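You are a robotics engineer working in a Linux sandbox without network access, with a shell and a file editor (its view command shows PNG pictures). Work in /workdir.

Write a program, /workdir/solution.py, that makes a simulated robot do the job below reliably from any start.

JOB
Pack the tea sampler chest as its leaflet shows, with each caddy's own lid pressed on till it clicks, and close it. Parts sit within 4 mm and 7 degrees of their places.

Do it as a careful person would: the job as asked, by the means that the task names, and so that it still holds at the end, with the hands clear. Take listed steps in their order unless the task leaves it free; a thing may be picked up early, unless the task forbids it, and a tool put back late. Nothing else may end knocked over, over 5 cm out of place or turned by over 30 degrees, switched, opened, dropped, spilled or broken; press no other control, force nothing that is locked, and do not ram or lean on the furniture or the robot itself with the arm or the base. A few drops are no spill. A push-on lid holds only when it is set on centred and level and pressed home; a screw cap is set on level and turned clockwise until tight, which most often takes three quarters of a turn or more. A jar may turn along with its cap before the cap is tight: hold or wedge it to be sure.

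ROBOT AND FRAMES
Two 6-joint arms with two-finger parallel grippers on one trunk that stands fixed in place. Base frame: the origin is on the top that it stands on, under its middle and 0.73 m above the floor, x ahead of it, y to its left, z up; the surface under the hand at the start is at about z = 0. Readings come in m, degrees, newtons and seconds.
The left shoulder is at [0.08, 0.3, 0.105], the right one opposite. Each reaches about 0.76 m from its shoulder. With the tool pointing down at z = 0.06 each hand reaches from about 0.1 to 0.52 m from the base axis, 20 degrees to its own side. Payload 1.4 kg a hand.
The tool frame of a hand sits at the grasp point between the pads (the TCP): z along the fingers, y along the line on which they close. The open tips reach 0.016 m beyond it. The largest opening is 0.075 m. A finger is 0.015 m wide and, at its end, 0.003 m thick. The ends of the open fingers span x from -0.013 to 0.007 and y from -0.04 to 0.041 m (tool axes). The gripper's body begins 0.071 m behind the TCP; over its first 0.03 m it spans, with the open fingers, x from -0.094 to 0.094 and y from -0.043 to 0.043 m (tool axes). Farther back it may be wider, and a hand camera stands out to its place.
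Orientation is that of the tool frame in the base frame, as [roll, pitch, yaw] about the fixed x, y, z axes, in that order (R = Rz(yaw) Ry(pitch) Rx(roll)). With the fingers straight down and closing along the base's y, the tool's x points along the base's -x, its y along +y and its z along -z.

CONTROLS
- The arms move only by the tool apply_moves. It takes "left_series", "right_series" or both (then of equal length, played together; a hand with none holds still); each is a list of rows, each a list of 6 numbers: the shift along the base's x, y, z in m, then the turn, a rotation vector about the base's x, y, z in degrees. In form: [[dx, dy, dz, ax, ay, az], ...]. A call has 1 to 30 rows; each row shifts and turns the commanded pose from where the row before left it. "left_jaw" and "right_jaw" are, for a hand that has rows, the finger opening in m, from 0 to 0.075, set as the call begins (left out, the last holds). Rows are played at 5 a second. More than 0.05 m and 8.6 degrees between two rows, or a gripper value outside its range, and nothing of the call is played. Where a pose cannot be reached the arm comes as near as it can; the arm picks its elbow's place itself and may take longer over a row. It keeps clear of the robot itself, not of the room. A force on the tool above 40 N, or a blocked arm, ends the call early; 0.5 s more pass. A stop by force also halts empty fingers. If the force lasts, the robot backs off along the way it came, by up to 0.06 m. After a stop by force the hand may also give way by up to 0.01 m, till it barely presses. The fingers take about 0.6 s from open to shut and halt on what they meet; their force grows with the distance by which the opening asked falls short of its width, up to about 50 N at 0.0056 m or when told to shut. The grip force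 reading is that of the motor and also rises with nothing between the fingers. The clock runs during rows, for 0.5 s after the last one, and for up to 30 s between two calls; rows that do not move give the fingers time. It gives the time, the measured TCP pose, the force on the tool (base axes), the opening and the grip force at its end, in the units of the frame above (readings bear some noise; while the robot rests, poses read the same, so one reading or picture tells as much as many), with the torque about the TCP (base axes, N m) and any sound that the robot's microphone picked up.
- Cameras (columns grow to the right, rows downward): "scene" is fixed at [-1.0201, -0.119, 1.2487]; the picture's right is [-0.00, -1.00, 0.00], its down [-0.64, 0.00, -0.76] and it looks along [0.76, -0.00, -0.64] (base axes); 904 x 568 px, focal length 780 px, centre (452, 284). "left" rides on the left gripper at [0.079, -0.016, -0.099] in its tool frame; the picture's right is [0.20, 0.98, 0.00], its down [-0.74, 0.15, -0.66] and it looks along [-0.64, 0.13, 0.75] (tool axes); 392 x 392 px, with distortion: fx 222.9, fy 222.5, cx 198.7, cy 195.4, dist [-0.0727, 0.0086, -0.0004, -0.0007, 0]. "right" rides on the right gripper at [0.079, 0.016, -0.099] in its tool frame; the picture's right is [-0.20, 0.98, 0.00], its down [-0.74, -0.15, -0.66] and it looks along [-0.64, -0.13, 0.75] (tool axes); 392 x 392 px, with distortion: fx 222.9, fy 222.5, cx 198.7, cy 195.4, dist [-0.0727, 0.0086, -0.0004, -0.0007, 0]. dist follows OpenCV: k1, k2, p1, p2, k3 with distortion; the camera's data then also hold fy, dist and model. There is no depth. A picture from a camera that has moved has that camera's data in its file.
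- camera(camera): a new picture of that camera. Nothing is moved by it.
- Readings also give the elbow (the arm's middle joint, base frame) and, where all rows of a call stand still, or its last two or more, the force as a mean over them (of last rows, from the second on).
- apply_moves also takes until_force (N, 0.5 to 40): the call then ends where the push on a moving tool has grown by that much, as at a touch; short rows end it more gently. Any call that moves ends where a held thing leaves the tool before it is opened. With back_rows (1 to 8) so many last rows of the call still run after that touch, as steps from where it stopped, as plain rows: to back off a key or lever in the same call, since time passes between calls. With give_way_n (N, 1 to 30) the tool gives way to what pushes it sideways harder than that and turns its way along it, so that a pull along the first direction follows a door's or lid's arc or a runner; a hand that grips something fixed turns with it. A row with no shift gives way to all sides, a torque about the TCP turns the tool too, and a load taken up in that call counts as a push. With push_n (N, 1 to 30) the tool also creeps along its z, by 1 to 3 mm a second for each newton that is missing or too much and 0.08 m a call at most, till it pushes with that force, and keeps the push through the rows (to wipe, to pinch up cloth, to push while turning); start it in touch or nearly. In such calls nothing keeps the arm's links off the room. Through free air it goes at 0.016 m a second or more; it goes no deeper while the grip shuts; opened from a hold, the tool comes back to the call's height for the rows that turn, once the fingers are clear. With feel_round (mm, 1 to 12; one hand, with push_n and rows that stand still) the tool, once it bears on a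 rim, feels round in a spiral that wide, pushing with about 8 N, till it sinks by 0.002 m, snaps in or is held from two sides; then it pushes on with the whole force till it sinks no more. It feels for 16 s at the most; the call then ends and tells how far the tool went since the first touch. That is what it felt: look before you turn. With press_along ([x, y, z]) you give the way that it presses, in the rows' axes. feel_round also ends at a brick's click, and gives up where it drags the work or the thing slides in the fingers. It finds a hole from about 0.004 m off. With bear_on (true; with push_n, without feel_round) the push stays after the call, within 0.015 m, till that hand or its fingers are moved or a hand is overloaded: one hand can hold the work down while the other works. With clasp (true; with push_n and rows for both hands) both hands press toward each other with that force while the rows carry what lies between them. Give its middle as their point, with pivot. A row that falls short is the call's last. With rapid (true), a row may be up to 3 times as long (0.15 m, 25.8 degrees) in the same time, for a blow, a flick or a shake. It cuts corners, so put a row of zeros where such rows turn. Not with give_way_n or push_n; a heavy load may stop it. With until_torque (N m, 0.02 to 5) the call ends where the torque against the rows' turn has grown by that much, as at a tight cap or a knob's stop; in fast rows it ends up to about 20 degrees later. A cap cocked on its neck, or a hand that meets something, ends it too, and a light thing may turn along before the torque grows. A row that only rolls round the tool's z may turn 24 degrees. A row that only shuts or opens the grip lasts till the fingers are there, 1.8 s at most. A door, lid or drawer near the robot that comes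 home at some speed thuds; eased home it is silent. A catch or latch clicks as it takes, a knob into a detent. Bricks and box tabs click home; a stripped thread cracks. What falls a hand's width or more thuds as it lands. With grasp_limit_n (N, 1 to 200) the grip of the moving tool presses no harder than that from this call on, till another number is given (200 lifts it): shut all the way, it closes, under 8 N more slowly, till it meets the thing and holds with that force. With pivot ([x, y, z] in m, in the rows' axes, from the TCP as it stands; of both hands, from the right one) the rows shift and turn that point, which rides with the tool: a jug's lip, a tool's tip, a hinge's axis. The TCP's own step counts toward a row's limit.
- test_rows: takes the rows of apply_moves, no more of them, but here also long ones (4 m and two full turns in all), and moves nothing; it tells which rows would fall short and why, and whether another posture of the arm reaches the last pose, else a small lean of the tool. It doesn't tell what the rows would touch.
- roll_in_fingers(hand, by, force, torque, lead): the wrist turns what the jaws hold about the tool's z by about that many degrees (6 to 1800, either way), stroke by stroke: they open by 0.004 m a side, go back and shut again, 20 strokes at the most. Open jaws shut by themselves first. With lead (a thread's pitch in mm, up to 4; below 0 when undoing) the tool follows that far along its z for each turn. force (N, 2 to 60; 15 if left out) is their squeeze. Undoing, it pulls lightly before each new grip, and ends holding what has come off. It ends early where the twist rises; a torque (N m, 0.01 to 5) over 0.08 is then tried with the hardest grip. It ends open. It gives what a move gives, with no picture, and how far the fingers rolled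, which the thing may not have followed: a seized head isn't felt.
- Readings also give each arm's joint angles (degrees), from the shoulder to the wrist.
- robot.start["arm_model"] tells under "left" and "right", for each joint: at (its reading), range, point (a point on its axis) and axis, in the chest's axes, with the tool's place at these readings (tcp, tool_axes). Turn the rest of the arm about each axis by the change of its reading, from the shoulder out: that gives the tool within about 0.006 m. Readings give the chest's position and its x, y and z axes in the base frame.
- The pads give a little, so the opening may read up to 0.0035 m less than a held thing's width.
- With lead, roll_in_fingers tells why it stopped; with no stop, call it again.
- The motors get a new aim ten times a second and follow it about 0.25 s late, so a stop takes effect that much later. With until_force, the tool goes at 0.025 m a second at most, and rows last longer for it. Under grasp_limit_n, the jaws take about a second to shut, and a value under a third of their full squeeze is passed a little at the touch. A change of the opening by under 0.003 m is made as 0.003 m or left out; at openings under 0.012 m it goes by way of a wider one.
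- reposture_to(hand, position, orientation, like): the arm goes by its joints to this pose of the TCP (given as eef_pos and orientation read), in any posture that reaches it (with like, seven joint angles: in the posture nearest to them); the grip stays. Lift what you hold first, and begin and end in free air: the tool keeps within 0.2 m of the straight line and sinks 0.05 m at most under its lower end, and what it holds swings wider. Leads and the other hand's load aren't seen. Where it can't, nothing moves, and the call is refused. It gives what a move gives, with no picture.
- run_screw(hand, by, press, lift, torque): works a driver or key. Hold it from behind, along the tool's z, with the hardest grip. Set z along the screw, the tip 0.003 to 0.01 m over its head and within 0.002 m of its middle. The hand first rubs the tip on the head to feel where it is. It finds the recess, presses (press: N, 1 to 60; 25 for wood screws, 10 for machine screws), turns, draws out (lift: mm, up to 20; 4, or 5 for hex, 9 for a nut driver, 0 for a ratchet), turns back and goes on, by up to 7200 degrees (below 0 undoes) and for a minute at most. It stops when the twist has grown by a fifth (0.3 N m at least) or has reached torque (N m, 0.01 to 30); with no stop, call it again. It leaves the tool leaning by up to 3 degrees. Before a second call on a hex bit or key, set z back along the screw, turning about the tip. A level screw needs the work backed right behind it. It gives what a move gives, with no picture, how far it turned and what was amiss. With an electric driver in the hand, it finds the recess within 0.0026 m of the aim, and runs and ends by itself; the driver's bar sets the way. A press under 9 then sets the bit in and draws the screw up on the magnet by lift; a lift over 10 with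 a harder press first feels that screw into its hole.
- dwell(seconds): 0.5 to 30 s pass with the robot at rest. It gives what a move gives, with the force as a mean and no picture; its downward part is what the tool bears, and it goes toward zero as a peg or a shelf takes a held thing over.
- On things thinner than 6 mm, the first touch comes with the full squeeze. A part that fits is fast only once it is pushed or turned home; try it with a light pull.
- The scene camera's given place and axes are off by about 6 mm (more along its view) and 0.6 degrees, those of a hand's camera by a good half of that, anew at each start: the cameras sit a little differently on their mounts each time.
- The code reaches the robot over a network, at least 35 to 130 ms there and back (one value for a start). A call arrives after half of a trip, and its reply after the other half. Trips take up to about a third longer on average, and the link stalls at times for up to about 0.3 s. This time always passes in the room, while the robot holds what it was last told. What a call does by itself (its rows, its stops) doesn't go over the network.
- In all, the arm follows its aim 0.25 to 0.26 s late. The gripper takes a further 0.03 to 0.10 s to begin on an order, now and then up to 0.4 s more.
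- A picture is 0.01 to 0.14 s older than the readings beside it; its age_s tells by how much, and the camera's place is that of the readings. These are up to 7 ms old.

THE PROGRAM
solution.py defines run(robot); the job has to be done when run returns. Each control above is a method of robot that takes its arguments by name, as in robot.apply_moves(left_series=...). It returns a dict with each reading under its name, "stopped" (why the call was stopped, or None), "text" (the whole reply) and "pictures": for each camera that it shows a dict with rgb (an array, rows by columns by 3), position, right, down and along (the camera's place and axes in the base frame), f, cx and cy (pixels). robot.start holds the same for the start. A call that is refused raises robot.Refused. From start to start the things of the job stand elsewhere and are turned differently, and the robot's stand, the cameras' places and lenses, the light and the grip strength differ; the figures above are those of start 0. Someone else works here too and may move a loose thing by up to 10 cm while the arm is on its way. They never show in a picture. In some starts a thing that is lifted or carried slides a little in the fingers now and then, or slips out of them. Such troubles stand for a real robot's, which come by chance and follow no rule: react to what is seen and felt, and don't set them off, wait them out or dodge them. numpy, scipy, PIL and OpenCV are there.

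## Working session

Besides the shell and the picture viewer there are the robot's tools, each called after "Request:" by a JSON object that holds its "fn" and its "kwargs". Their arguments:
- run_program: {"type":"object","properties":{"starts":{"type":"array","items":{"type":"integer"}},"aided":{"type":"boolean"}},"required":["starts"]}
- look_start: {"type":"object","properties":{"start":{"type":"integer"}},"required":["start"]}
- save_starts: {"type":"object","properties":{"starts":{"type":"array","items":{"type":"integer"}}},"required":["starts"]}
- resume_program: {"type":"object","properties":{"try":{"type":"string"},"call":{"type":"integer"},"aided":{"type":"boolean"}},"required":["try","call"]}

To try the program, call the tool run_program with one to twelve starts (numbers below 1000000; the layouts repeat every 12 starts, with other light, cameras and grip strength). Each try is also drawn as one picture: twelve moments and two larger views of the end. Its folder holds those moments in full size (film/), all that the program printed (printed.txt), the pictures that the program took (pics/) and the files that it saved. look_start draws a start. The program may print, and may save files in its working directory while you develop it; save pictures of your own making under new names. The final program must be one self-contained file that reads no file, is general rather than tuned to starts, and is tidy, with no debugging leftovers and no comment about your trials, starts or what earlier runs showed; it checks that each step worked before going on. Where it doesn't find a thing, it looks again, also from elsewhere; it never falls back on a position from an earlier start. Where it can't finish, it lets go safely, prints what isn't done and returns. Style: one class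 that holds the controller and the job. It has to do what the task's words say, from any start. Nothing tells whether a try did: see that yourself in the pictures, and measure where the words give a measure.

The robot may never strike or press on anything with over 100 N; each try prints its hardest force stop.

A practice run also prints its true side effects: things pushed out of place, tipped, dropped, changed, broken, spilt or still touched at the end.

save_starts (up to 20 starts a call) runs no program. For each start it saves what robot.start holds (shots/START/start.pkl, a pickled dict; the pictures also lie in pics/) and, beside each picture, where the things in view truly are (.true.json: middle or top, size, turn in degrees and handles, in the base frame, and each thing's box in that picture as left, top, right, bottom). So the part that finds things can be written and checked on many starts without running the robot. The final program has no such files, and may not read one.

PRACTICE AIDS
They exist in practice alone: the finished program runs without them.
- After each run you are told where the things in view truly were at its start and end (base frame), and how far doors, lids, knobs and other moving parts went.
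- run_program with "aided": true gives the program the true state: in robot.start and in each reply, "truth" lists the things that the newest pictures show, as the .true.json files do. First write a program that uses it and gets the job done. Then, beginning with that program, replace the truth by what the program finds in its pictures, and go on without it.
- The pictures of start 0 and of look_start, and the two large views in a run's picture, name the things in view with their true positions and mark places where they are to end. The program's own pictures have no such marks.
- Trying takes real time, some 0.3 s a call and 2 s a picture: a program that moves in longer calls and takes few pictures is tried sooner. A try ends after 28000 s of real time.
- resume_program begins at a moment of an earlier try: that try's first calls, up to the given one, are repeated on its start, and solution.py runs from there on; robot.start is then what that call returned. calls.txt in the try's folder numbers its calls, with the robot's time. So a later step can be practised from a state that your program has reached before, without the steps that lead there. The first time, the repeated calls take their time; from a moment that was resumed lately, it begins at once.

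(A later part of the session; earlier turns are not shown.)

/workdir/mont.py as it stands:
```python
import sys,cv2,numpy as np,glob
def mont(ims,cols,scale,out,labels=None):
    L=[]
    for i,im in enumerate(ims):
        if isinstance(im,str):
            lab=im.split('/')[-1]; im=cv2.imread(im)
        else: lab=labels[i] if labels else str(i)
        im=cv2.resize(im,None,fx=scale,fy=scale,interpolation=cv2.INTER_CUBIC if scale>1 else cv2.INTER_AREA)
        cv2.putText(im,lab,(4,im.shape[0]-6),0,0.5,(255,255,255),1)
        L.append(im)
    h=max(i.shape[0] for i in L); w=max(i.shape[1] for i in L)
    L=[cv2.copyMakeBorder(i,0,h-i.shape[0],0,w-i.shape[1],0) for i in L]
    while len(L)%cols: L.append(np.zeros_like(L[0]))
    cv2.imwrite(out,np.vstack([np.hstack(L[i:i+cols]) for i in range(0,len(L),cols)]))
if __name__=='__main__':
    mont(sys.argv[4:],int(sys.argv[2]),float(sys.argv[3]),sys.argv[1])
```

View /workdir/v/a.png

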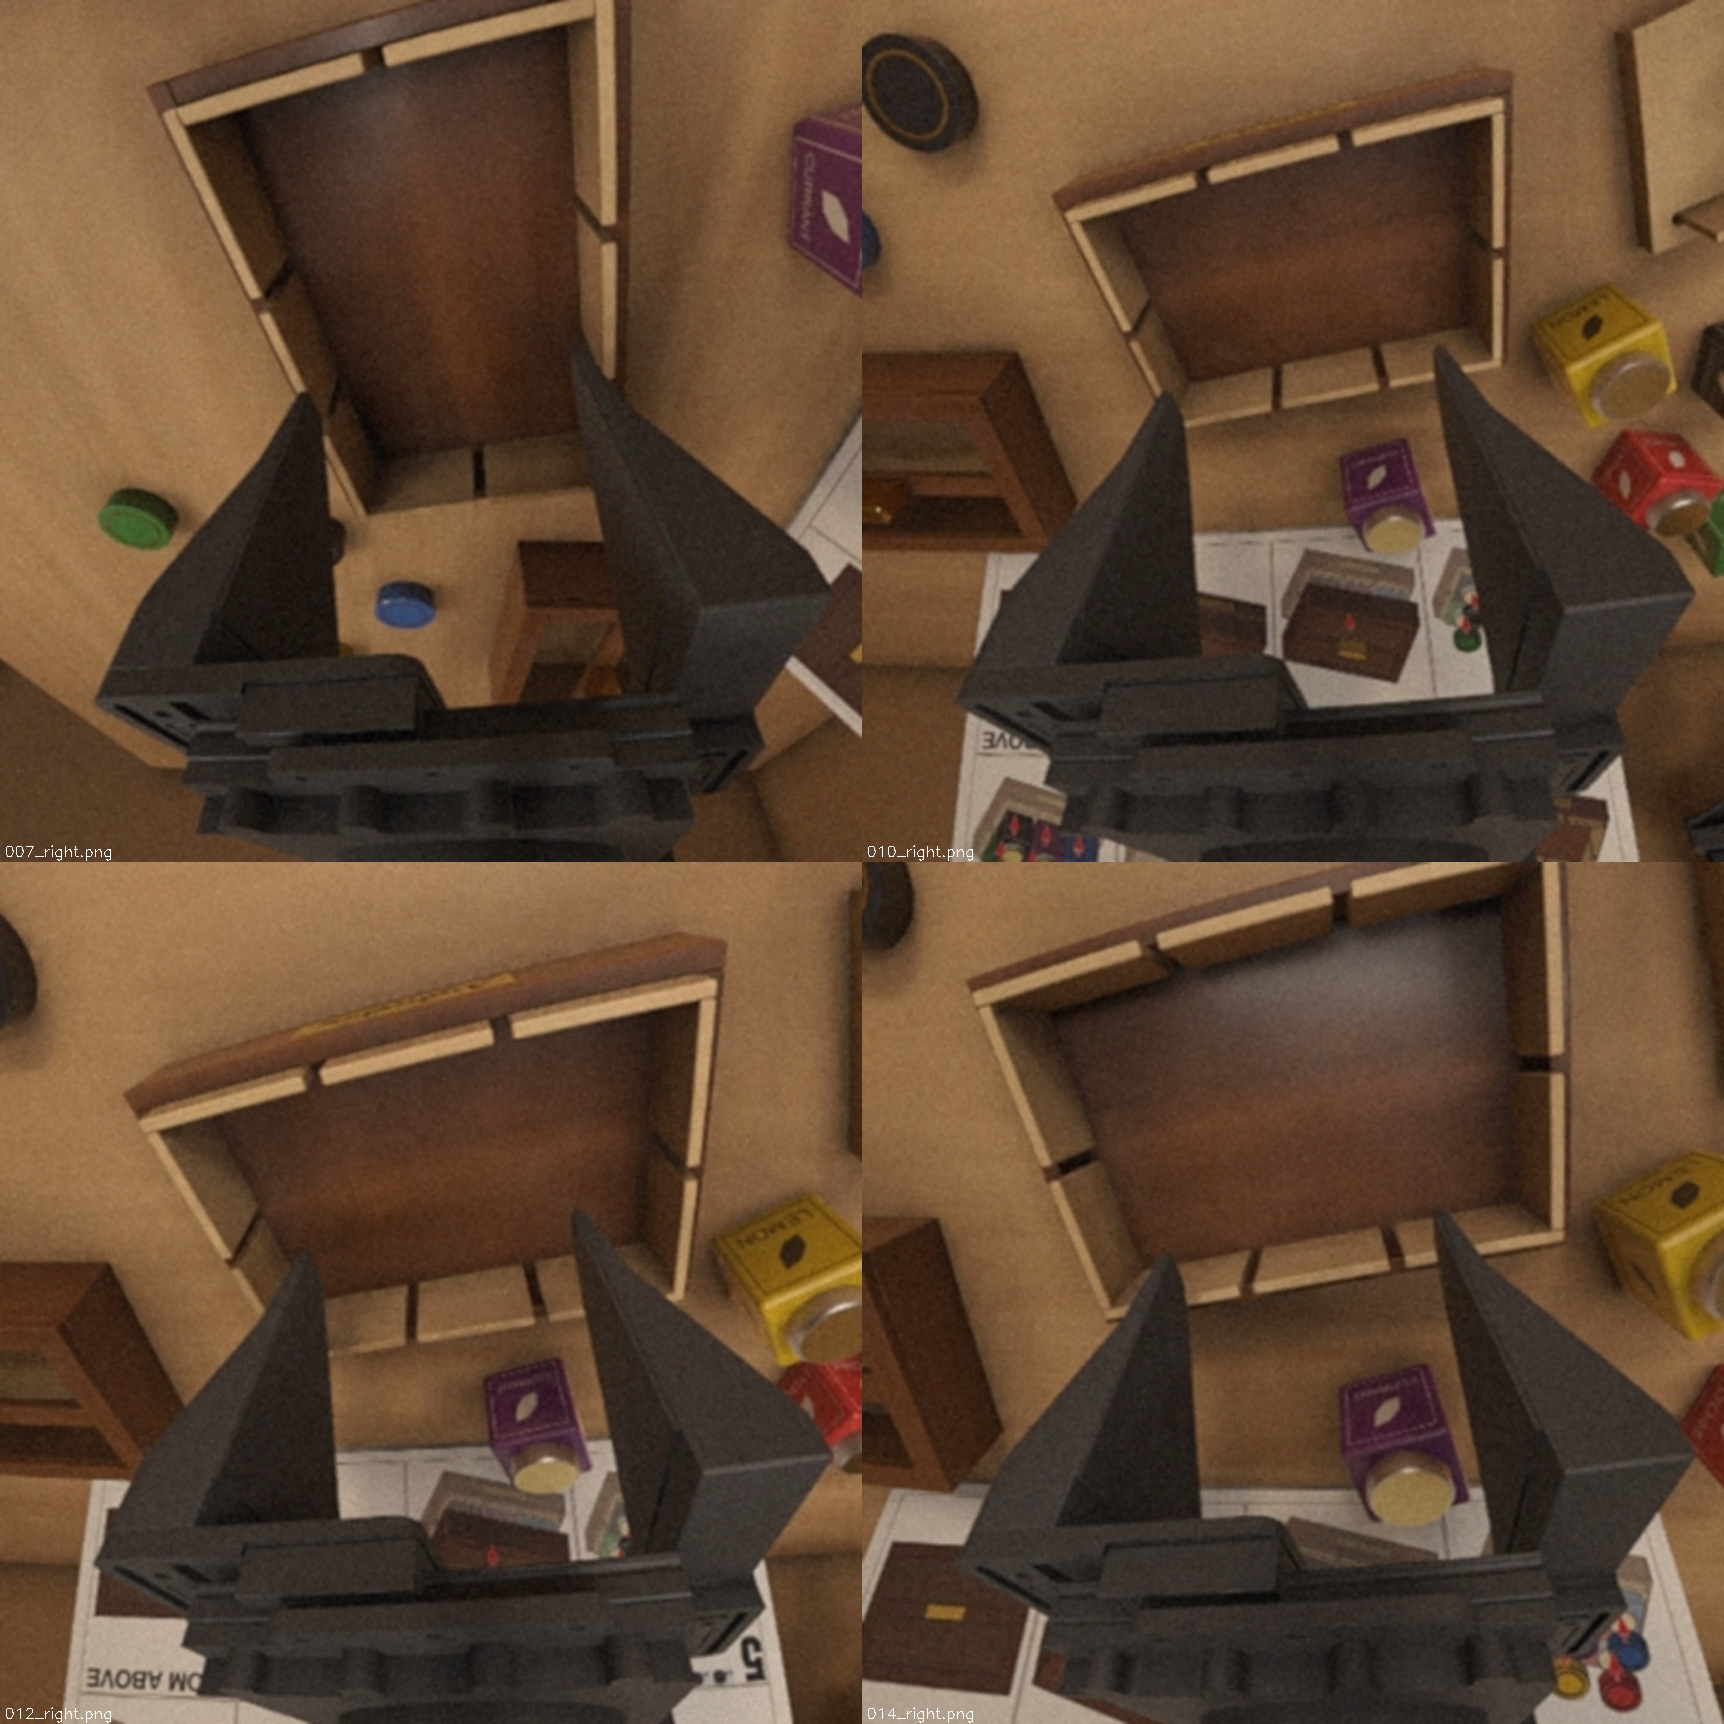

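View /workdir/v/b.png

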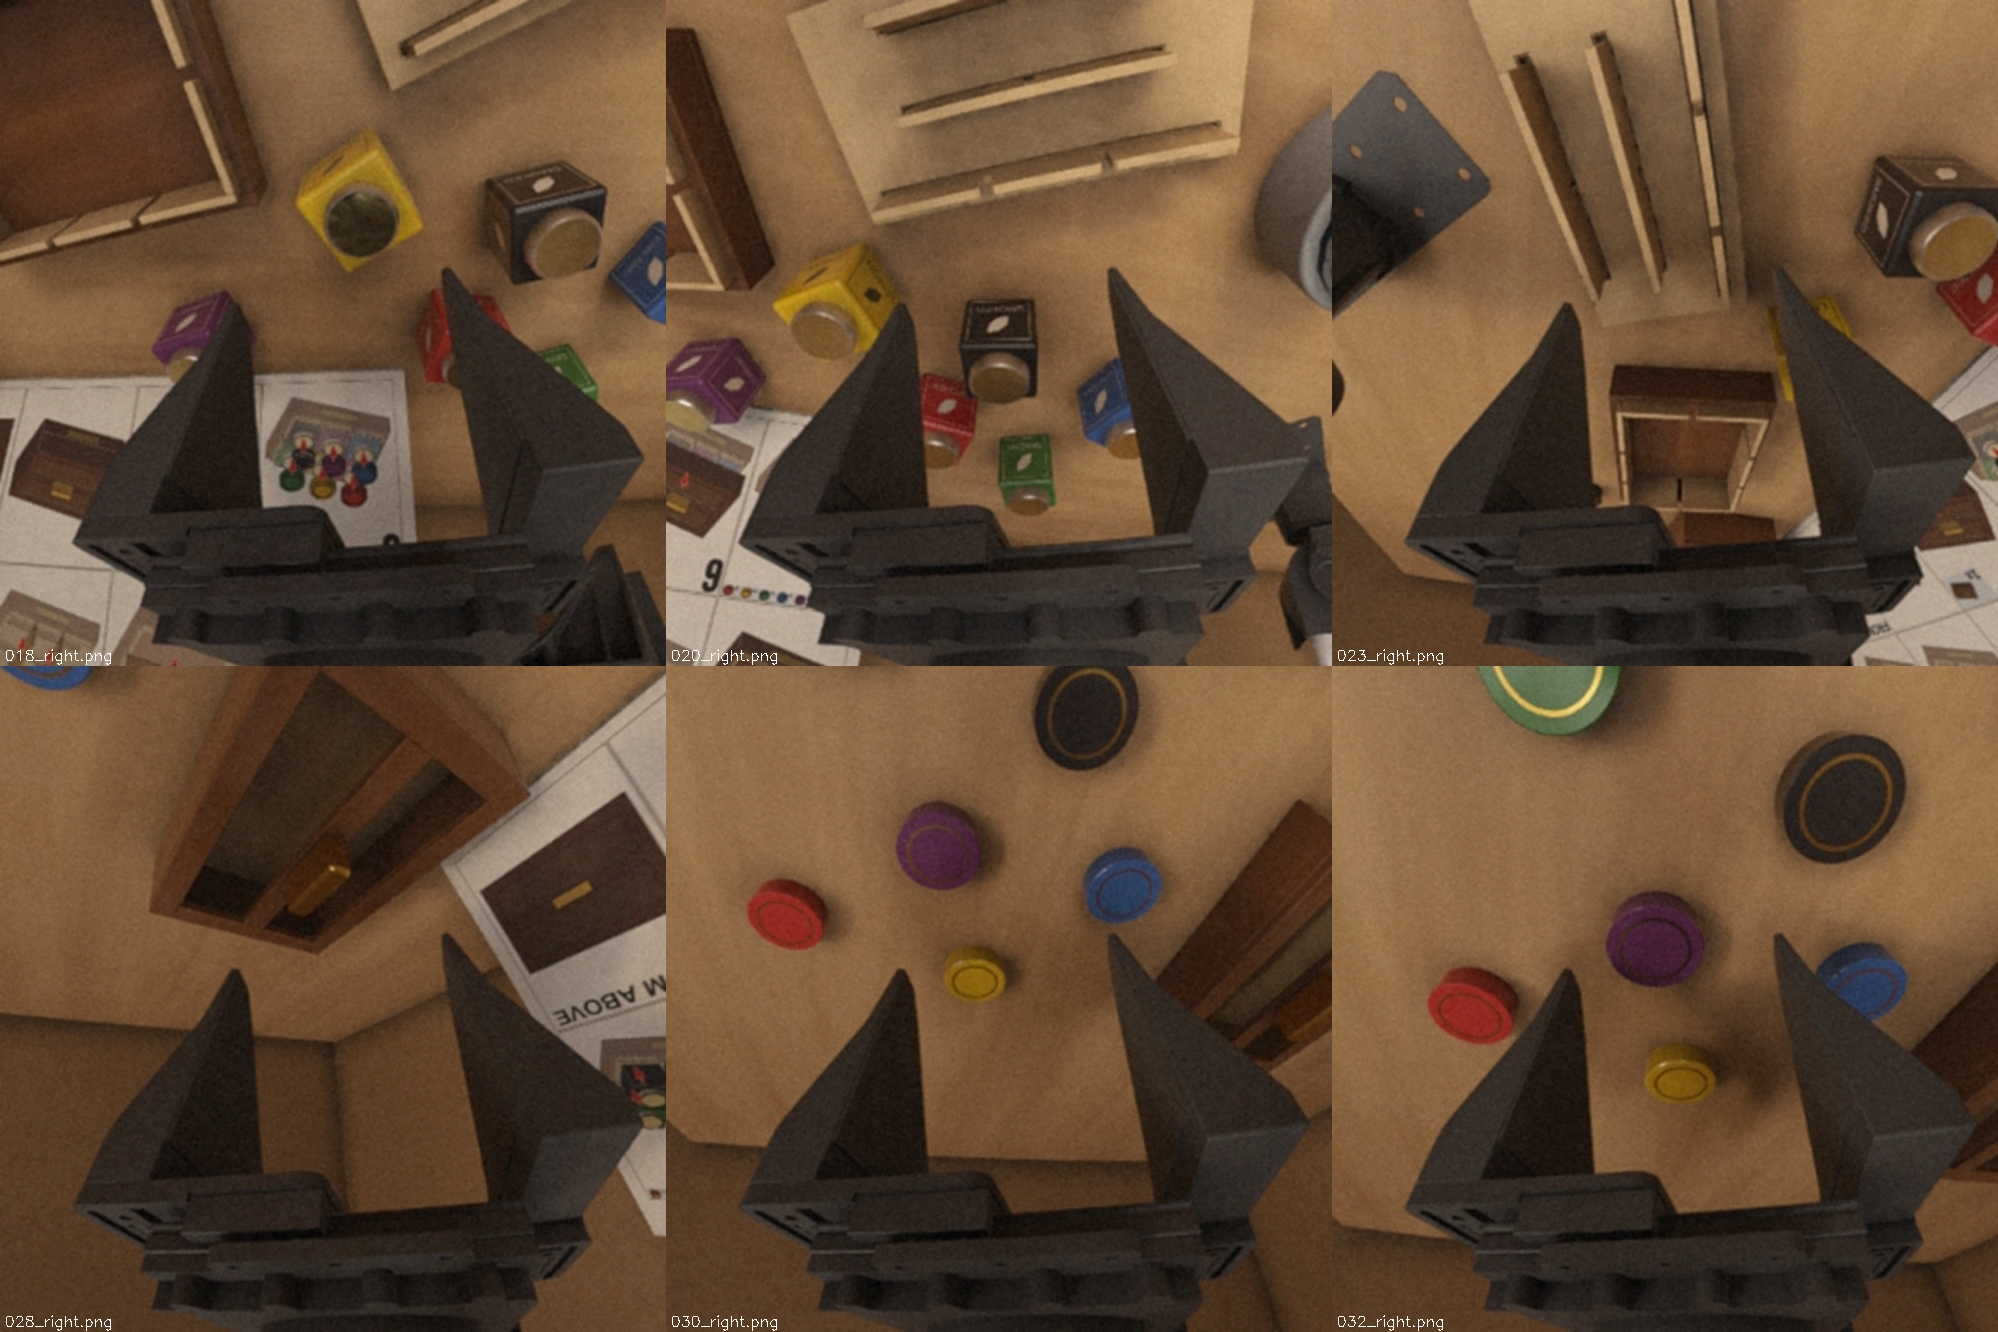

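```bash
cd /workdir; cat > t1.py <<'EOF'
import pickle,numpy as np,cv2
from scipy.spatial.transform import Rotation as Rot
from scipy.optimize import least_squares
log=pickle.load(open('runs/003_start1/log.pkl','rb'))
print(log[0][1]['truth'].keys() if isinstance(log[0][1]['truth'],dict) else log[0][1]['truth'][:2])
print([ (k,v) for k,v in log[0][1]['pictures']['right'].items() if k!='rgb'])
for r,c in log:
    T=c['truth']
    print([(t['name'][:14],t['box']) for t in T if 'box' in t])
EOF
python3 t1.py
```

```text
[{'name': 'sampler chest', 'centre': [0.338, -0.225, 0.02], 'size': [0.17, 0.119, 0.04], 'yaw': -34.0, 'tilt': 0, 'foot_top_z': [0.0, 0.04]}, {'name': 'long divider', 'centre': [0.135, -0.098, 0.022], 'size': [0.156, 0.004, 0.034], 'yaw': -20.0, 'tilt': 0, 'foot_top_z': [0.005, 0.039]}]
[('position', array([ 0.2795, -0.169 ,  0.2302])), ('right', array([ 0.7139,  0.7003, -0.003 ])), ('down', array([ 0.532 , -0.5396,  0.6525])), ('along', array([ 0.4554, -0.4674, -0.7577])), ('f', 222.9), ('cx', 198.7), ('cy', 195.4), ('fy', 222.5), ('dist', array([-0.0727,  0.0086, -0.0004, -0.0007,  0.    ])), ('model', 'radial'), ('age_s', 0.045)]
[]
[]
[]
[]
[]
[]
[]
[]
[]
[]
[]
```

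```bash
cd /workdir; cat > t2.py <<'EOF'
import pickle,numpy as np
from scipy.spatial.transform import Rotation as Rot
np.set_printoptions(precision=5,suppress=True,linewidth=150)
for h in ['left','right']:
  acc=[]
  for i in range(12):
    s=pickle.load(open(f'shots/{i}/start.pkl','rb'))
    m=s['arm_model'][h]
    idx=[0,1,3,4,5,6]
    q=np.array(m['at'])[idx]; P=np.array(m['point'])[idx]; A=np.array(m['axis'])[idx]; A/=np.linalg.norm(A,axis=1)[:,None]
    tcp=np.array(m['tcp']); X=np.array(m['tool_axes']).T
    ref=np.array([0,0,90,90,90,0])
    for j in range(6):
        R=Rot.from_rotvec(A[j]*np.radians(ref[j]-q[j])).as_matrix()
        P[j+1:]=(P[j+1:]-P[j])@R.T+P[j]; A[j+1:]=A[j+1:]@R.T; tcp=R@(tcp-P[j])+P[j]; X=R@X
    acc.append(np.vstack([P,A,tcp,X.T]))
  acc=np.array(acc); print(h);print(np.hstack([acc.mean(0),acc.std(0)]))
EOF
python3 t2.py
```

```text
left
[[ 0.06     0.3     -0.0409   0.       0.       0.     ]
 [ 0.07999  0.29998  0.       0.00001  0.00002  0.     ]
 [ 0.08002  0.29998  0.26405  0.00003  0.00003  0.00003]
 [ 0.32501  0.29997  0.32404  0.00004  0.00003  0.00003]
 [ 0.3645   0.29999  0.25004  0.00004  0.00004  0.00003]
 [ 0.32499  0.29999  0.21472  0.00004  0.00002  0.00004]
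 [ 0.       0.      -1.       0.       0.       0.     ]
 [ 0.00003  1.       0.       0.00006  0.       0.     ]
 [ 0.00003  1.       0.       0.00006  0.       0.     ]
 [ 0.00003  1.      -0.       0.00006  0.       0.     ]
 [ 1.      -0.00003  0.00004  0.       0.00005  0.0001 ]
 [-0.00003  0.       1.       0.00012  0.00004  0.     ]
 [ 0.281    0.29999  0.08372  0.00002  0.00003  0.00003]
 [-1.       0.00001 -0.00003  0.00003  0.00006  0.00011]
 [ 0.00003  1.00001  0.00002  0.00007  0.00002  0.00004]
 [ 0.00003 -0.      -1.       0.00012  0.00004  0.00003]]
right
[[ 0.06    -0.3     -0.0409   0.       0.       0.     ]
 [ 0.08001 -0.29996  0.       0.00002  0.00001  0.     ]
 [ 0.07999 -0.29996  0.26402  0.00003  0.00004  0.00003]
 [ 0.32499 -0.29997  0.32402  0.00003  0.00004  0.00003]
 [ 0.36451 -0.30001  0.25003  0.00003  0.00003  0.00004]
 [ 0.32499 -0.30001  0.21471  0.00003  0.00002  0.00004]
 [ 0.       0.       1.       0.       0.       0.     ]
 [ 0.       1.       0.       0.00006  0.       0.     ]
 [ 0.       1.       0.       0.00006  0.       0.     ]
 [ 0.       1.       0.       0.00006  0.       0.     ]
 [-1.       0.       0.00005  0.       0.00005  0.00009]
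 [-0.00007 -0.      -1.       0.00009  0.00004  0.     ]
 [ 0.28099 -0.3      0.08372  0.00004  0.00004  0.00003]
 [-1.       0.00002  0.00007  0.00002  0.00008  0.00011]
 [ 0.00001  1.00002 -0.00002  0.00008  0.00002  0.00006]
 [-0.00007 -0.      -1.00001  0.00009  0.00004  0.00003]]
```

```bash
cd /workdir
cat > vis.py <<'EOF'
import numpy as np,cv2
from scipy.spatial.transform import Rotation as Rot
np.set_printoptions(precision=3,suppress=True,linewidth=170)
def T(R=np.eye(3),p=(0,0,0)):
    M=np.eye(4); M[:3,:3]=R; M[:3,3]=p; return M
def se3(v): return T(Rot.from_rotvec(v[3:]).as_matrix(),v[:3])
def log6(M): return np.r_[M[:3,3],Rot.from_matrix(M[:3,:3]).as_rotvec()]
def planar(x,y,yaw,z=0): return se3(np.array([x,y,z,0,0,yaw]))
inv=np.linalg.inv
def ap(M,P): return P@M[:3,:3].T+M[:3,3]
def camT(p):
    R=np.c_[p['right'],p['down'],p['along']]; u,_,v=np.linalg.svd(R); return T(u@v,p['position'])
def proj(p,P):
    x=P[...,0]/P[...,2]; y=P[...,1]/P[...,2]
    k1,k2,p1,p2,k3=p.get('dist',np.zeros(5)); r=np.minimum(x*x+y*y,4); d=1+k1*r+k2*r*r
    return np.stack([p['f']*(x*d+2*p1*x*y+p2*(r+2*x*x))+p['cx'],p.get('fy',p['f'])*(y*d+p1*(r+2*y*y)+2*p2*x*y)+p['cy']],-1)
def rays(p,uv):
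    K=np.array([[p['f'],0,p['cx']],[0,p.get('fy',p['f']),p['cy']],[0,0,1]])
    n=cv2.undistortPointsIter(np.array(uv,float).reshape(-1,1,2),K,np.array(p.get('dist',np.zeros(5)),float),None,None,(3,30,1e-8)).reshape(-1,2)
    return np.c_[n,np.ones(len(n))]
PTS=np.array([[.06,-.3,0],[.08,-.3,.105],[.08,-.3,.369],[.325,-.3,.429],[.325,-.3,.355],[.325,-.3,.32]])
AX=np.array([[0,0,1],[0,1,0],[0,1,0],[0,1,0],[-1,0,0],[0,0,-1.]])
REF=np.radians([0,0,90,90,90,0])
def fk(q,hand='right',jac=False):
    M=np.eye(4); J=[]
    P=PTS.copy(); A=AX.copy()
    if hand=='left': P[:,1]*=-1; A[[0,4,5]]*=-1
    for j in range(6):
        J.append((M[:3,:3]@A[j],ap(M,P[j])))
        R=cv2.Rodrigues(A[j]*(q[j]-REF[j]))[0]; M=M@T(R,P[j]-R@P[j])
    M=M@T(np.diag([-1.,1,-1]),[.281,P[0,1],.1887])
    if jac: return M,np.array([np.r_[np.cross(a,M[:3,3]-p),a] for a,p in J]).T
    return M
def ik(M,q,hand='right'):
    q=np.array(q,float)
    for i in range(30):
        F,J=fk(q,hand,True); e=np.r_[M[:3,3]-F[:3,3],Rot.from_matrix(M[:3,:3]@F[:3,:3].T).as_rotvec()]
        q+=np.linalg.solve(J.T@J+1e-7*np.eye(6),J.T@e)
        if np.abs(e).max()<1e-7: break
    return q
def tcpT(r,h='right'): return T(Rot.from_euler('xyz',r[h+'_orientation'],degrees=True).as_matrix(),r[h+'_eef_pos'])
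def joints(r,h='right'): return np.radians(np.array(r[h+'_joint angles'])[[0,1,3,4,5,6]])
EOF
cat > t3.py <<'EOF'
from vis import *
import pickle
log=pickle.load(open('runs/003_start1/log.pkl','rb'))
for r,c in log:
    p=c['pictures']['right']; M=tcpT(r); q=joints(r)
    print(np.degrees(q),log6(inv(M)@fk(q))*[1e3,1e3,1e3,57.3,57.3,57.3], log6(inv(M)@camT(p))*[1e3,1e3,1e3,57.3,57.3,57.3])
for i in range(12):
    s=pickle.load(open(f'shots/{i}/start.pkl','rb'))
    print([log6(inv(tcpT(s,h))@camT(s['pictures'][h]))*[1e3,1e3,1e3,57.3,57.3,57.3] for h in ('left','right')])
# hand picked corners (montage px /2.2)
pts={2:[(1067,213),(1504,98),(1502,362),(1179,427)],3:[(139,1122),(717,979),(686,1296),None],4:[(975,994),None,(1564,1239),(1108,1318)],1:[None,None,(164,111),(363,516)]}
C=planar(.338,-.225,np.radians(-34))
for k,off in [(2,(862,0)),(3,(0,862)),(4,(862,862)),(1,(0,0))]:
    r,c=log[k]; p=c['pictures']['right']; W=inv(C)@camT(p)
    for u in pts[k]:
        if u is None: continue
        d=W[:3,:3]@rays(p,[(np.array(u)-off+.5)/2.2-.5])[0]
        print(k,(W[:3,3]+d*(0.04-W[2,3])/d[2])*1000)
EOF
python3 t3.py
```

```text
[ 8.7  9.5 93.  77.7 89.8 42.7] [-0.287  0.33  -0.251 -0.011 -0.117  0.   ] [ 78.726  17.689 -99.053 -29.522 -36.321  96.631]
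[  9.   10.7 104.5  64.   89.8  42.9] [ 0.071  0.206  0.04   0.009 -0.05   0.001] [ 78.885  17.619 -99.245 -29.52  -36.293  96.737]
[ 19.9  11.7  91.8  77.2  89.9 -35.3] [ 0.143  0.083 -0.173  0.014 -0.086 -0.002] [ 78.068  16.019 -99.252 -29.487 -36.213  96.695]
[ 20.   11.7 103.2  64.5  89.9 -35.5] [-0.315 -0.159 -0.074  0.067 -0.047 -0.002] [ 77.564  16.131 -99.138 -29.418 -36.177  96.746]
[ 27.1  31.   81.6  79.9  96.7 -28. ] [ 0.201 -0.09   0.258  0.024 -0.043  0.056] [ 78.109  16.114 -99.245 -29.45  -36.186  96.71 ]
[ 45.9  17.6  87.5  75.2  90.  -10.3] [-0.098 -0.304  0.122  0.046 -0.005 -0.   ] [ 77.71   15.889 -99.167 -29.419 -36.179  96.779]
[ 67.    5.7 104.7  70.3  90.   -3.2] [ 0.145  0.047  0.016  0.061 -0.001 -0.   ] [ 78.078  15.866 -99.226 -29.478 -36.254  96.75 ]
[ 51.7 -13.1 121.9  70.8  90.1  71.2] [-0.079 -0.132  0.091  0.054 -0.024  0.101] [ 78.431  17.269 -99.456 -29.528 -36.283  96.76 ]
[-2.4 30.9 65.8 53.2 89.  -2.1] [ 0.044 -0.362 -0.122  0.054 -0.014  0.063] [ 78.286  17.26  -98.843 -29.507 -36.203  96.766]
[-22.5  27.1  76.4  66.4  89.2  -2.2] [-0.251  0.093 -0.331 -0.014 -0.023 -0.034] [ 78.548  17.351 -99.297 -29.482 -36.164  96.699]
[-25.1  34.4  78.4  66.4  89.7  -5.1] [-0.107  0.346  0.509 -0.029  0.077 -0.1  ] [ 78.14   17.612 -99.079 -29.451 -36.249  96.68 ]
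[array([ 78.87 , -16.257, -99.028, -34.368, -27.986,  74.732]), array([ 78.526,  15.99 , -99.407, -29.485, -36.264,  96.84 ])]
[array([ 79.021, -15.793, -99.28 , -34.31 , -27.895,  74.576]), array([ 78.237,  16.988, -99.347, -29.449, -36.219,  96.698])]
[array([ 79.271, -15.773, -99.34 , -34.469, -28.   ,  74.758]), array([ 78.189,  16.935, -99.157, -29.628, -36.219,  96.884])]
[array([ 78.689, -15.794, -99.153, -34.32 , -27.938,  74.791]), array([ 77.802,  15.699, -99.305, -29.479, -36.243,  96.893])]
[array([ 78.824, -17.165, -99.1  , -34.31 , -27.896,  74.707]), array([ 79.76 ,  16.22 , -99.26 , -29.501, -36.228,  96.815])]
[array([ 79.394, -15.782, -99.24 , -34.372, -28.02 ,  74.748]), array([ 78.258,  16.995, -99.589, -29.438, -36.246,  96.926])]
[array([ 78.922, -16.774, -99.514, -34.261, -28.059,  74.701]), array([ 79.91 ,  15.827, -99.197, -29.532, -36.334,  96.832])]
[array([ 79.247, -15.674, -99.405, -34.34 , -28.033,  74.732]), array([ 78.202,  17.246, -99.196, -29.542, -36.369,  96.829])]
[array([ 78.916, -17.108, -99.308, -34.41 , -27.95 ,  74.746]), array([ 79.618,  16.054, -99.366, -29.494, -36.2  ,  96.882])]
[array([ 78.145, -16.354, -99.401, -34.392, -27.908,  74.763]), array([ 78.552,  15.787, -99.429, -29.534, -36.172,  96.895])]
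[array([ 78.258, -16.5  , -99.279, -34.364, -27.92 ,  74.735]), array([ 79.236,  15.595, -99.554, -29.517, -36.183,  96.795])]
[array([ 79.294, -16.994, -99.404, -34.372, -28.013,  74.753]), array([ 79.833,  16.468, -99.404, -29.457, -36.298,  96.902])]
2 [ 77.951 -44.545  40.   ]
2 [-77.627 -47.391  40.   ]
2 [-79.973  56.713  40.   ]
2 [74.849 61.029 40.   ]
3 [ 77.886 -44.659  40.   ]
3 [-77.427 -47.607  40.   ]
3 [-80.74   56.891  40.   ]
4 [ 74.108 -45.252  40.   ]
4 [-80.966  56.001  40.   ]
4 [73.538 58.402 40.   ]
1 [-75.852 -47.854  40.   ]
1 [ 77.019 -45.865  40.   ]
```

```bash
cd /workdir; cat > solution.py <<'EOF'
import sys; sys.path.insert(0,'/workdir')
from vis import *
import pickle
def down(yaw,tilt=0,roll=0):
    return (Rot.from_euler('z',yaw,degrees=True)*Rot.from_euler('y',-tilt,degrees=True)*Rot.from_euler('x',roll,degrees=True)*Rot.from_euler('y',180,degrees=True)).as_matrix()
def run(robot):
    log=[]; moves=[]
    r=robot.start
    cmd=tcpT(r)
    ch=[t for t in r['truth'] if t['name']=='sampler chest'][0]
    cx,cy,_=ch['centre']; cyaw=ch['yaw']
    def go(M,n=None,still=1,**kw):
        nonlocal cmd,r
        d=M[:3,3]-cmd[:3,3]; w=Rot.from_matrix(M[:3,:3]@cmd[:3,:3].T).as_rotvec(degrees=True)
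        n=n or int(max(np.linalg.norm(d)/0.03,np.linalg.norm(w)/7))+1
        r=robot.apply_moves(right_series=[list(d/n)+list(w/n)]*n+[[0]*6]*still,**kw)
        cmd=M
        moves.append((cmd,{k:v for k,v in r.items() if k!='truth'}))
        if r['stopped']: print(r['stopped'])
    def pic():
        c=robot.camera(camera='right')
        log.append(({k:v for k,v in r.items() if k!='truth'},c['pictures']['right']))
    go(T(down(0),cmd[:3,3]+[0,0,.03]))
    rng=np.random.default_rng(0)
    az=np.degrees(np.arctan2(cy+.3,cx-.06))
    for dyaw,tilt,roll,z in [(0,0,0,.13),(0,0,0,.08),(-45,0,0,.11),(-85,0,0,.09),(-85,10,15,.1),(-40,20,0,.12),(0,25,0,.13),(0,-15,0,.09),(0,0,20,.1),(0,0,-20,.1),(45,0,0,.1),(85,0,0,.09),(85,15,0,.12),(30,10,0,.2)]:
        R=down(az+dyaw,tilt,roll)
        aim=R@np.array([-.35,-.05,.93]); cam=R@np.array([.079,.016,-.099])
        dist=(z+.1-.03)/-aim[2]
        p=np.array([cx,cy,.03])-aim*dist-cam
        go(T(R,p)); pic()
    go(T(down(cyaw),[cx,cy,.1]))
    q=ik(cmd,joints(r))
    for k in range(50):
        amp=[1.5,.6,.3][k%3]
        q2=q+np.radians(rng.uniform(-1,1,6)*amp*[.5,1,1,1,1,1])
        q2=q2*.9+.1*ik(T(down(cyaw),[cx,cy,.1]),q)
        q=q2
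        go(fk(q),n=1)
        if k%5==0: pic()
    r=robot.dwell(seconds=3); moves.append((cmd,{k:v for k,v in r.items() if k!='truth'}))
    pickle.dump((log,moves,robot.start['truth']),open('log.pkl','wb'))
EOF
```

```text
(no output)
```

Request:
{"fn": "run_program", "kwargs": {"starts": [1,2,6], "aided": true}}

```text
start 1: the program ran to its end; ended at 90 s after 91 calls; force stops 0; side effects: none; picture: runs/004_start1/film.png
truly, at the start (base frame, m): sampler chest middle [0.338, -0.225, 0.02], turned -34.0 degrees; long divider middle [0.135, -0.098, 0.022], turned -20.0 degrees; short divider middle [0.113, -0.16, 0.022], turned -20.0 degrees; short divider middle [0.124, -0.129, 0.022], turned -20.0 degrees; small red caddy middle [0.283, 0.019, 0.028], turned -53.0 degrees; small yellow caddy middle [0.266, -0.093, 0.028], turned -12.0 degrees; small green caddy middle [0.262, 0.113, 0.028], turned -23.0 degrees; small blue caddy middle [0.163, 0.075, 0.028], turned -67.0 degrees; small purple caddy middle [0.403, -0.096, 0.028], turned -25.0 degrees; small black caddy middle [0.207, -0.018, 0.028], turned -30.0 degrees; glazed chest lid middle [0.577, -0.327, 0.033], turned -47.0 degrees; red caddy lid middle [0.386, -0.559, 0.007], turned -17.0 degrees; yellow caddy lid middle [0.483, -0.501, 0.007], turned -23.0 degrees; green caddy lid middle [0.308, -0.437, 0.007], turned -20.0 degrees; blue caddy lid middle [0.472, -0.397, 0.007], turned -53.0 degrees; purple caddy lid middle [0.402, -0.464, 0.007], turned -52.0 degrees
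truly, at the end (base frame, m): sampler chest middle [0.338, -0.225, 0.02], turned -34.0 degrees; long divider middle [0.135, -0.098, 0.022], turned -20.0 degrees; short divider middle [0.113, -0.16, 0.022], turned -20.0 degrees; short divider middle [0.124, -0.129, 0.022], turned -20.0 degrees; small red caddy middle [0.283, 0.019, 0.028], turned -53.0 degrees; small yellow caddy middle [0.266, -0.093, 0.028], turned -12.0 degrees; small green caddy middle [0.262, 0.113, 0.028], turned -23.0 degrees; small blue caddy middle [0.163, 0.075, 0.028], turned -67.0 degrees; small purple caddy middle [0.403, -0.096, 0.028], turned -25.0 degrees; small black caddy middle [0.207, -0.018, 0.028], turned -30.0 degrees; glazed chest lid middle [0.577, -0.327, 0.033], turned -47.0 degrees; red caddy lid middle [0.386, -0.559, 0.007], turned -17.0 degrees; yellow caddy lid middle [0.483, -0.501, 0.007], turned -23.0 degrees; green caddy lid middle [0.308, -0.437, 0.007], turned -20.0 degrees; blue caddy lid middle [0.472, -0.397, 0.007], turned -53.0 degrees; purple caddy lid middle [0.402, -0.464, 0.007], turned -52.0 degrees

start 2: the program ran to its end; ended at 88 s after 91 calls; force stops 0; side effects: none; picture: runs/004_start2/film.png
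truly, at the start (base frame, m): sampler chest middle [0.345, -0.195, 0.02], turned -52.0 degrees; long divider middle [0.145, -0.108, 0.022], turned -41.0 degrees; short divider middle [0.102, -0.158, 0.022], turned -41.0 degrees; short divider middle [0.124, -0.133, 0.022], turned -41.0 degrees; small red caddy middle [0.249, 0.012, 0.028], turned -47.0 degrees; small yellow caddy middle [0.242, -0.088, 0.028], turned -44.0 degrees; small green caddy middle [0.102, 0.07, 0.028], turned -69.0 degrees; small blue caddy middle [0.196, 0.062, 0.028], turned -54.0 degrees; small purple caddy middle [0.349, -0.026, 0.028], turned -67.0 degrees; small black caddy middle [0.175, -0.02, 0.028], turned -50.0 degrees; glazed chest lid middle [0.621, -0.347, 0.033], turned -57.0 degrees; red caddy lid middle [0.429, -0.553, 0.007], turned -20.0 degrees; yellow caddy lid middle [0.531, -0.471, 0.007], turned -46.0 degrees; green caddy lid middle [0.257, -0.411, 0.007], turned -22.0 degrees; blue caddy lid middle [0.491, -0.405, 0.007], turned -17.0 degrees; purple caddy lid middle [0.355, -0.45, 0.007], turned -28.0 degrees
truly, at the end (base frame, m): sampler chest middle [0.345, -0.195, 0.02], turned -52.0 degrees; long divider middle [0.145, -0.108, 0.022], turned -41.0 degrees; short divider middle [0.102, -0.158, 0.022], turned -41.0 degrees; short divider middle [0.124, -0.133, 0.022], turned -41.0 degrees; small red caddy middle [0.249, 0.012, 0.028], turned -47.0 degrees; small yellow caddy middle [0.242, -0.088, 0.028], turned -44.0 degrees; small black caddy middle [0.175, -0.02, 0.028], turned -50.0 degrees; glazed chest lid middle [0.621, -0.347, 0.033], turned -57.0 degrees; red caddy lid middle [0.429, -0.553, 0.007], turned -20.0 degrees; yellow caddy lid middle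 [0.531, -0.471, 0.007], turned -46.0 degrees; green caddy lid middle [0.257, -0.411, 0.007], turned -22.0 degrees; blue caddy lid middle [0.491, -0.405, 0.007], turned -17.0 degrees; purple caddy lid middle [0.355, -0.45, 0.007], turned -28.0 degrees; black caddy lid middle [0.434, -0.308, 0.007], turned -66.0 degrees; divider rack middle [0.124, -0.133, 0.007], turned -41.0 degrees; leaflet middle [0.517, 0.016, 0.133], turned -44.0 degrees

start 6: the program ran to its end; ended at 84 s after 91 calls; force stops 0; side effects: none; picture: runs/004_start6/film.png
truly, at the start (base frame, m): sampler chest middle [0.376, -0.215, 0.02], turned -59.0 degrees; long divider middle [0.171, -0.104, 0.022], turned -37.0 degrees; short divider middle [0.131, -0.156, 0.022], turned -37.0 degrees; short divider middle [0.151, -0.13, 0.022], turned -37.0 degrees; small red caddy middle [0.309, 0.057, 0.028], turned -38.0 degrees; small yellow caddy middle [0.295, -0.054, 0.028], turned -37.0 degrees; small green caddy middle [0.236, 0.158, 0.028], turned -44.0 degrees; small blue caddy middle [0.133, 0.036, 0.028], turned -12.0 degrees; small purple caddy middle [0.428, -0.055, 0.028], turned -46.0 degrees; small black caddy middle [0.204, -0.003, 0.028], turned -70.0 degrees; glazed chest lid middle [0.623, -0.298, 0.033], turned -50.0 degrees; red caddy lid middle [0.439, -0.485, 0.007], turned -9.0 degrees; yellow caddy lid middle [0.53, -0.503, 0.007], turned -33.0 degrees; green caddy lid middle [0.28, -0.373, 0.007], turned -59.0 degrees; blue caddy lid middle [0.413, -0.383, 0.007], turned -55.0 degrees; purple caddy lid middle [0.549, -0.396, 0.007], turned -19.0 degrees
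truly, at the end (base frame, m): sampler chest middle [0.376, -0.215, 0.02], turned -59.0 degrees; long divider middle [0.171, -0.104, 0.022], turned -37.0 degrees; short divider middle [0.131, -0.156, 0.022], turned -37.0 degrees; short divider middle [0.151, -0.13, 0.022], turned -37.0 degrees; small red caddy middle [0.309, 0.057, 0.028], turned -38.0 degrees; small yellow caddy middle [0.295, -0.054, 0.028], turned -37.0 degrees; small green caddy middle [0.236, 0.158, 0.028], turned -44.0 degrees; small blue caddy middle [0.133, 0.036, 0.028], turned -12.0 degrees; small purple caddy middle [0.428, -0.055, 0.028], turned -46.0 degrees; small black caddy middle [0.204, -0.003, 0.028], turned -70.0 degrees; glazed chest lid middle [0.623, -0.298, 0.033], turned -50.0 degrees; red caddy lid middle [0.439, -0.485, 0.007], turned -9.0 degrees; yellow caddy lid middle [0.53, -0.503, 0.007], turned -33.0 degrees; green caddy lid middle [0.28, -0.373, 0.007], turned -59.0 degrees; blue caddy lid middle [0.413, -0.383, 0.007], turned -55.0 degrees; purple caddy lid middle [0.549, -0.396, 0.007], turned -19.0 degrees
```

```bash
cd /workdir; cat >> vis.py <<'EOF'
def bestq(r,h='right'):
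    q0=joints(r,h); M=tcpT(r,h); F,J=fk(q0,h,True)
    e=np.r_[M[:3,3]-F[:3,3],Rot.from_matrix(M[:3,:3]@F[:3,:3].T).as_rotvec()]
    w=np.r_[[1/1e-4]*3,[1/5e-4]*3]
    A=np.vstack([J*w[:,None],np.eye(6)/5e-4]); b=np.r_[e*w,np.zeros(6)]
    return q0+np.linalg.lstsq(A,b,rcond=None)[0]
EOF
cat > t4.py <<'EOF'
from vis import *
import pickle
np.set_printoptions(precision=2,suppress=True,linewidth=170,formatter={'float':lambda x:'%5.2f'%x})
img=np.full((3*260,6*260,3),255,np.uint8)
for si,s in enumerate([1,2,6]):
    log,moves,truth=pickle.load(open(f'runs/004_start{s}/log.pkl','rb'))
    Q=np.degrees([bestq(r) for c,r in moves]); C=np.degrees([ik(c,joints(r)) for c,r in moves])
    if s==1:
        for i in range(1,36): print(i,'dcmd',np.clip(C[i]-C[i-1],-9,9),'dq',np.clip(Q[i]-Q[i-1],-9,9),'err',Q[i]-C[i])
        print('dwell',Q[-1]-Q[-2])
    for j in range(6):
        o=np.array([j*260+130,si*260+130])
        cv2.line(img,tuple(o-[125,0]),tuple(o+[125,0]),(200,200,200));cv2.line(img,tuple(o-[0,125]),tuple(o+[0,125]),(200,200,200))
        for i in range(1,len(Q)):
            x=np.clip(C[i,j]-Q[i-1,j],-2.4,2.4); y=Q[i,j]-C[i,j]
            cv2.circle(img,(int(o[0]+x*50),int(o[1]-y*100)),2,(0,0,255) if i<16 else (0,0,0),-1)
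cv2.imwrite('v/a.png',img)
EOF
python3 t4.py
```

```text
1 dcmd [ 9.00 -8.90  9.00 -6.95 -0.00  9.00] dq [ 9.00 -8.53  9.00 -6.72 -0.34  9.00] err [-0.17 -0.48  0.64 -0.36 -0.21  0.02]
2 dcmd [-0.39  4.74  5.25 -9.00  0.00 -0.39] dq [-0.12  4.28  5.04 -9.00  0.02 -0.07] err [ 0.10 -0.93  0.43 -0.05 -0.20  0.34]
3 dcmd [-6.41 -6.99  2.08  4.92  0.00  9.00] dq [-6.43 -5.34  1.61  4.53  0.10  9.00] err [ 0.07  0.73 -0.03 -0.44 -0.09 -0.52]
4 dcmd [-4.77 -6.62  9.00 -5.58  0.00  9.00] dq [-4.80 -6.52  9.00 -4.75  0.00  9.00] err [ 0.04  0.83 -0.55  0.39 -0.09 -0.55]
5 dcmd [ 8.60 -9.00  9.00 -9.00  7.23  6.24] dq [ 8.34 -9.00  9.00 -9.00  7.08  6.49] err [-0.23  0.28 -0.29  0.32 -0.24 -0.30]
6 dcmd [ 9.00  5.52 -9.00  9.00  8.05 -9.00] dq [ 9.00  5.12 -9.00  9.00  7.82 -9.00] err [-0.40 -0.12  0.32 -0.29 -0.47  0.40]
7 dcmd [-9.00 -9.00  8.14 -2.70 -9.00 -9.00] dq [-9.00 -9.00  7.38 -2.67 -9.00 -9.00] err [ 0.06  0.41 -0.45 -0.26  0.12  0.22]
8 dcmd [-0.56  9.00 -9.00  9.00  0.52 -0.57] dq [-0.53  9.00 -9.00  9.00  0.24 -1.01] err [ 0.08 -1.02  0.53 -0.13 -0.17 -0.22]
9 dcmd [-9.00 -9.00  9.00 -9.00 -9.00 -9.00] dq [-9.00 -9.00  9.00 -8.68 -9.00 -9.00] err [ 0.11  0.62 -0.52  0.56  0.40 -0.07]
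10 dcmd [ 9.00 -1.39 -0.62  1.54  9.00  9.00] dq [ 9.00 -2.45  0.12  0.69  9.00  9.00] err [-0.11 -0.45  0.22 -0.29 -0.28 -0.36]
11 dcmd [-6.96 -4.53  6.14 -6.38 -9.00 -9.00] dq [-6.74 -4.04  6.16 -6.30 -9.00 -9.00] err [ 0.11  0.05  0.25 -0.21  0.20  0.20]
12 dcmd [ 5.34 -6.15  9.00 -3.54  0.00 -9.00] dq [ 5.19 -5.86  9.00 -3.19 -0.21 -9.00] err [-0.04  0.34 -0.07  0.15 -0.00  0.17]
13 dcmd [-9.00 -3.63 -9.00  9.00 -9.00 -9.00] dq [-9.00 -3.79 -9.00  9.00 -9.00 -9.00] err [ 0.05  0.17  0.36  0.00  0.31  0.19]
14 dcmd [ 0.97 -8.70 -7.69  7.75  9.00  9.00] dq [ 0.86 -8.53 -5.58  5.48  7.55  9.00] err [-0.06  0.33  2.47 -2.27 -1.29 -5.36]
15 dcmd [-0.07  9.00  9.00 -9.00  5.85  9.00] dq [ 0.45  9.00  9.00 -9.00  6.57  9.00] err [ 0.46  0.43  0.43 -2.28 -0.56 -5.08]
16 dcmd [ 0.18 -0.62 -1.24 -1.31  0.85  1.11] dq [ 0.24  0.01 -0.16 -1.67  1.04  1.30] err [ 0.51  1.06  1.51 -2.65 -0.37 -4.90]
17 dcmd [ 0.04  0.31  0.17  0.60  0.26 -0.65] dq [-0.11  0.01  0.07  0.08  0.22 -0.25] err [ 0.37  0.76  1.41 -3.16 -0.40 -4.50]
18 dcmd [ 0.07 -0.22  0.23 -0.10  0.09 -0.02] dq [ 0.05 -0.00  0.00  0.00  0.01  0.02] err [ 0.34  0.98  1.18 -3.05 -0.48 -4.45]
19 dcmd [-0.30 -0.16 -1.19 -0.93  0.34  0.35] dq [-0.16 -0.11 -0.70 -0.47  0.50 -0.01] err [ 0.48  1.03  1.67 -2.59 -0.33 -4.81]
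20 dcmd [ 0.06 -0.06  0.74  0.69  0.05  0.08] dq [-0.05 -0.21  0.30  0.17 -0.04 -0.07] err [ 0.36  0.87  1.23 -3.12 -0.42 -4.97]
21 dcmd [ 0.04  0.01 -0.07  0.22 -0.14 -0.19] dq [ 0.09  0.03 -0.00  0.19 -0.01  0.05] err [ 0.41  0.88  1.29 -3.16 -0.28 -4.73]
22 dcmd [-0.03  1.12  1.31 -0.30  0.05 -0.55] dq [-0.03  0.29  0.75 -0.05  0.04 -0.35] err [ 0.41  0.05  0.74 -2.91 -0.30 -4.52]
23 dcmd [ 0.04 -0.21 -0.11  0.53 -0.44  0.12] dq [ 0.01  0.30 -0.00  0.54 -0.19 -0.04] err [ 0.37  0.56  0.85 -2.90 -0.04 -4.68]
24 dcmd [-0.12  0.16  0.17 -0.08  0.10 -0.26] dq [-0.02  0.01  0.00 -0.01 -0.00  0.04] err [ 0.48  0.41  0.68 -2.83 -0.15 -4.37]
25 dcmd [-0.22 -0.98 -0.14  0.87 -0.84 -1.21] dq [-0.07 -0.08  0.16  0.60 -0.69 -1.53] err [ 0.63  1.30  0.97 -3.10  0.01 -4.69]
26 dcmd [-0.03 -0.26 -0.43  0.07 -0.25  0.31] dq [-0.08 -0.29 -0.01  0.19 -0.29  0.16] err [ 0.57  1.28  1.40 -2.98 -0.04 -4.84]
27 dcmd [-0.06  0.33 -0.02 -0.24  0.06  0.32] dq [-0.02  0.06 -0.03  0.02  0.08  0.24] err [ 0.61  1.01  1.39 -2.72 -0.02 -4.92]
28 dcmd [-0.05  1.28  0.06 -0.20  0.31  1.40] dq [-0.07  0.39  0.02 -0.06 -0.00  1.16] err [ 0.59  0.12  1.35 -2.58 -0.33 -5.15]
29 dcmd [ 0.28 -0.11  0.33  0.02 -0.01  0.23] dq [ 0.16  0.29  0.00 -0.12  0.01  0.33] err [ 0.47  0.52  1.02 -2.71 -0.31 -5.05]
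30 dcmd [-0.01  0.07  0.13  0.25 -0.25  0.02] dq [-0.18 -0.05  0.03 -0.02 -0.34 -0.09] err [ 0.31  0.41  0.92 -2.98 -0.39 -5.15]
31 dcmd [ 0.59  1.20 -1.31  0.97  1.28  1.13] dq [ 0.38  0.98 -0.73  0.91  1.11  1.19] err [ 0.09  0.20  1.50 -3.05 -0.56 -5.09]
32 dcmd [-0.24  0.32  0.56  0.24 -0.17 -0.51] dq [-0.08  0.59 -0.02  0.29 -0.09 -0.29] err [ 0.25  0.46  0.92 -3.01 -0.48 -4.88]
33 dcmd [ 0.06  0.01 -0.05 -0.11 -0.16  0.06] dq [ 0.05 -0.01  0.01 -0.07  0.04  0.12] err [ 0.24  0.44  0.98 -2.97 -0.29 -4.82]
34 dcmd [-0.65  0.41  0.39 -1.39  0.48 -1.48] dq [-0.31  0.32  0.11 -1.02  0.28 -1.30] err [ 0.59  0.35  0.70 -2.60 -0.49 -4.64]
35 dcmd [ 0.17 -0.25  0.51 -0.45  0.21 -0.49] dq [ 0.06  0.03  0.24 -0.09  0.26 -0.21] err [ 0.48  0.63  0.43 -2.24 -0.44 -4.36]
dwell [-0.02 -0.02 -0.03  0.02 -0.04 -0.01]
```

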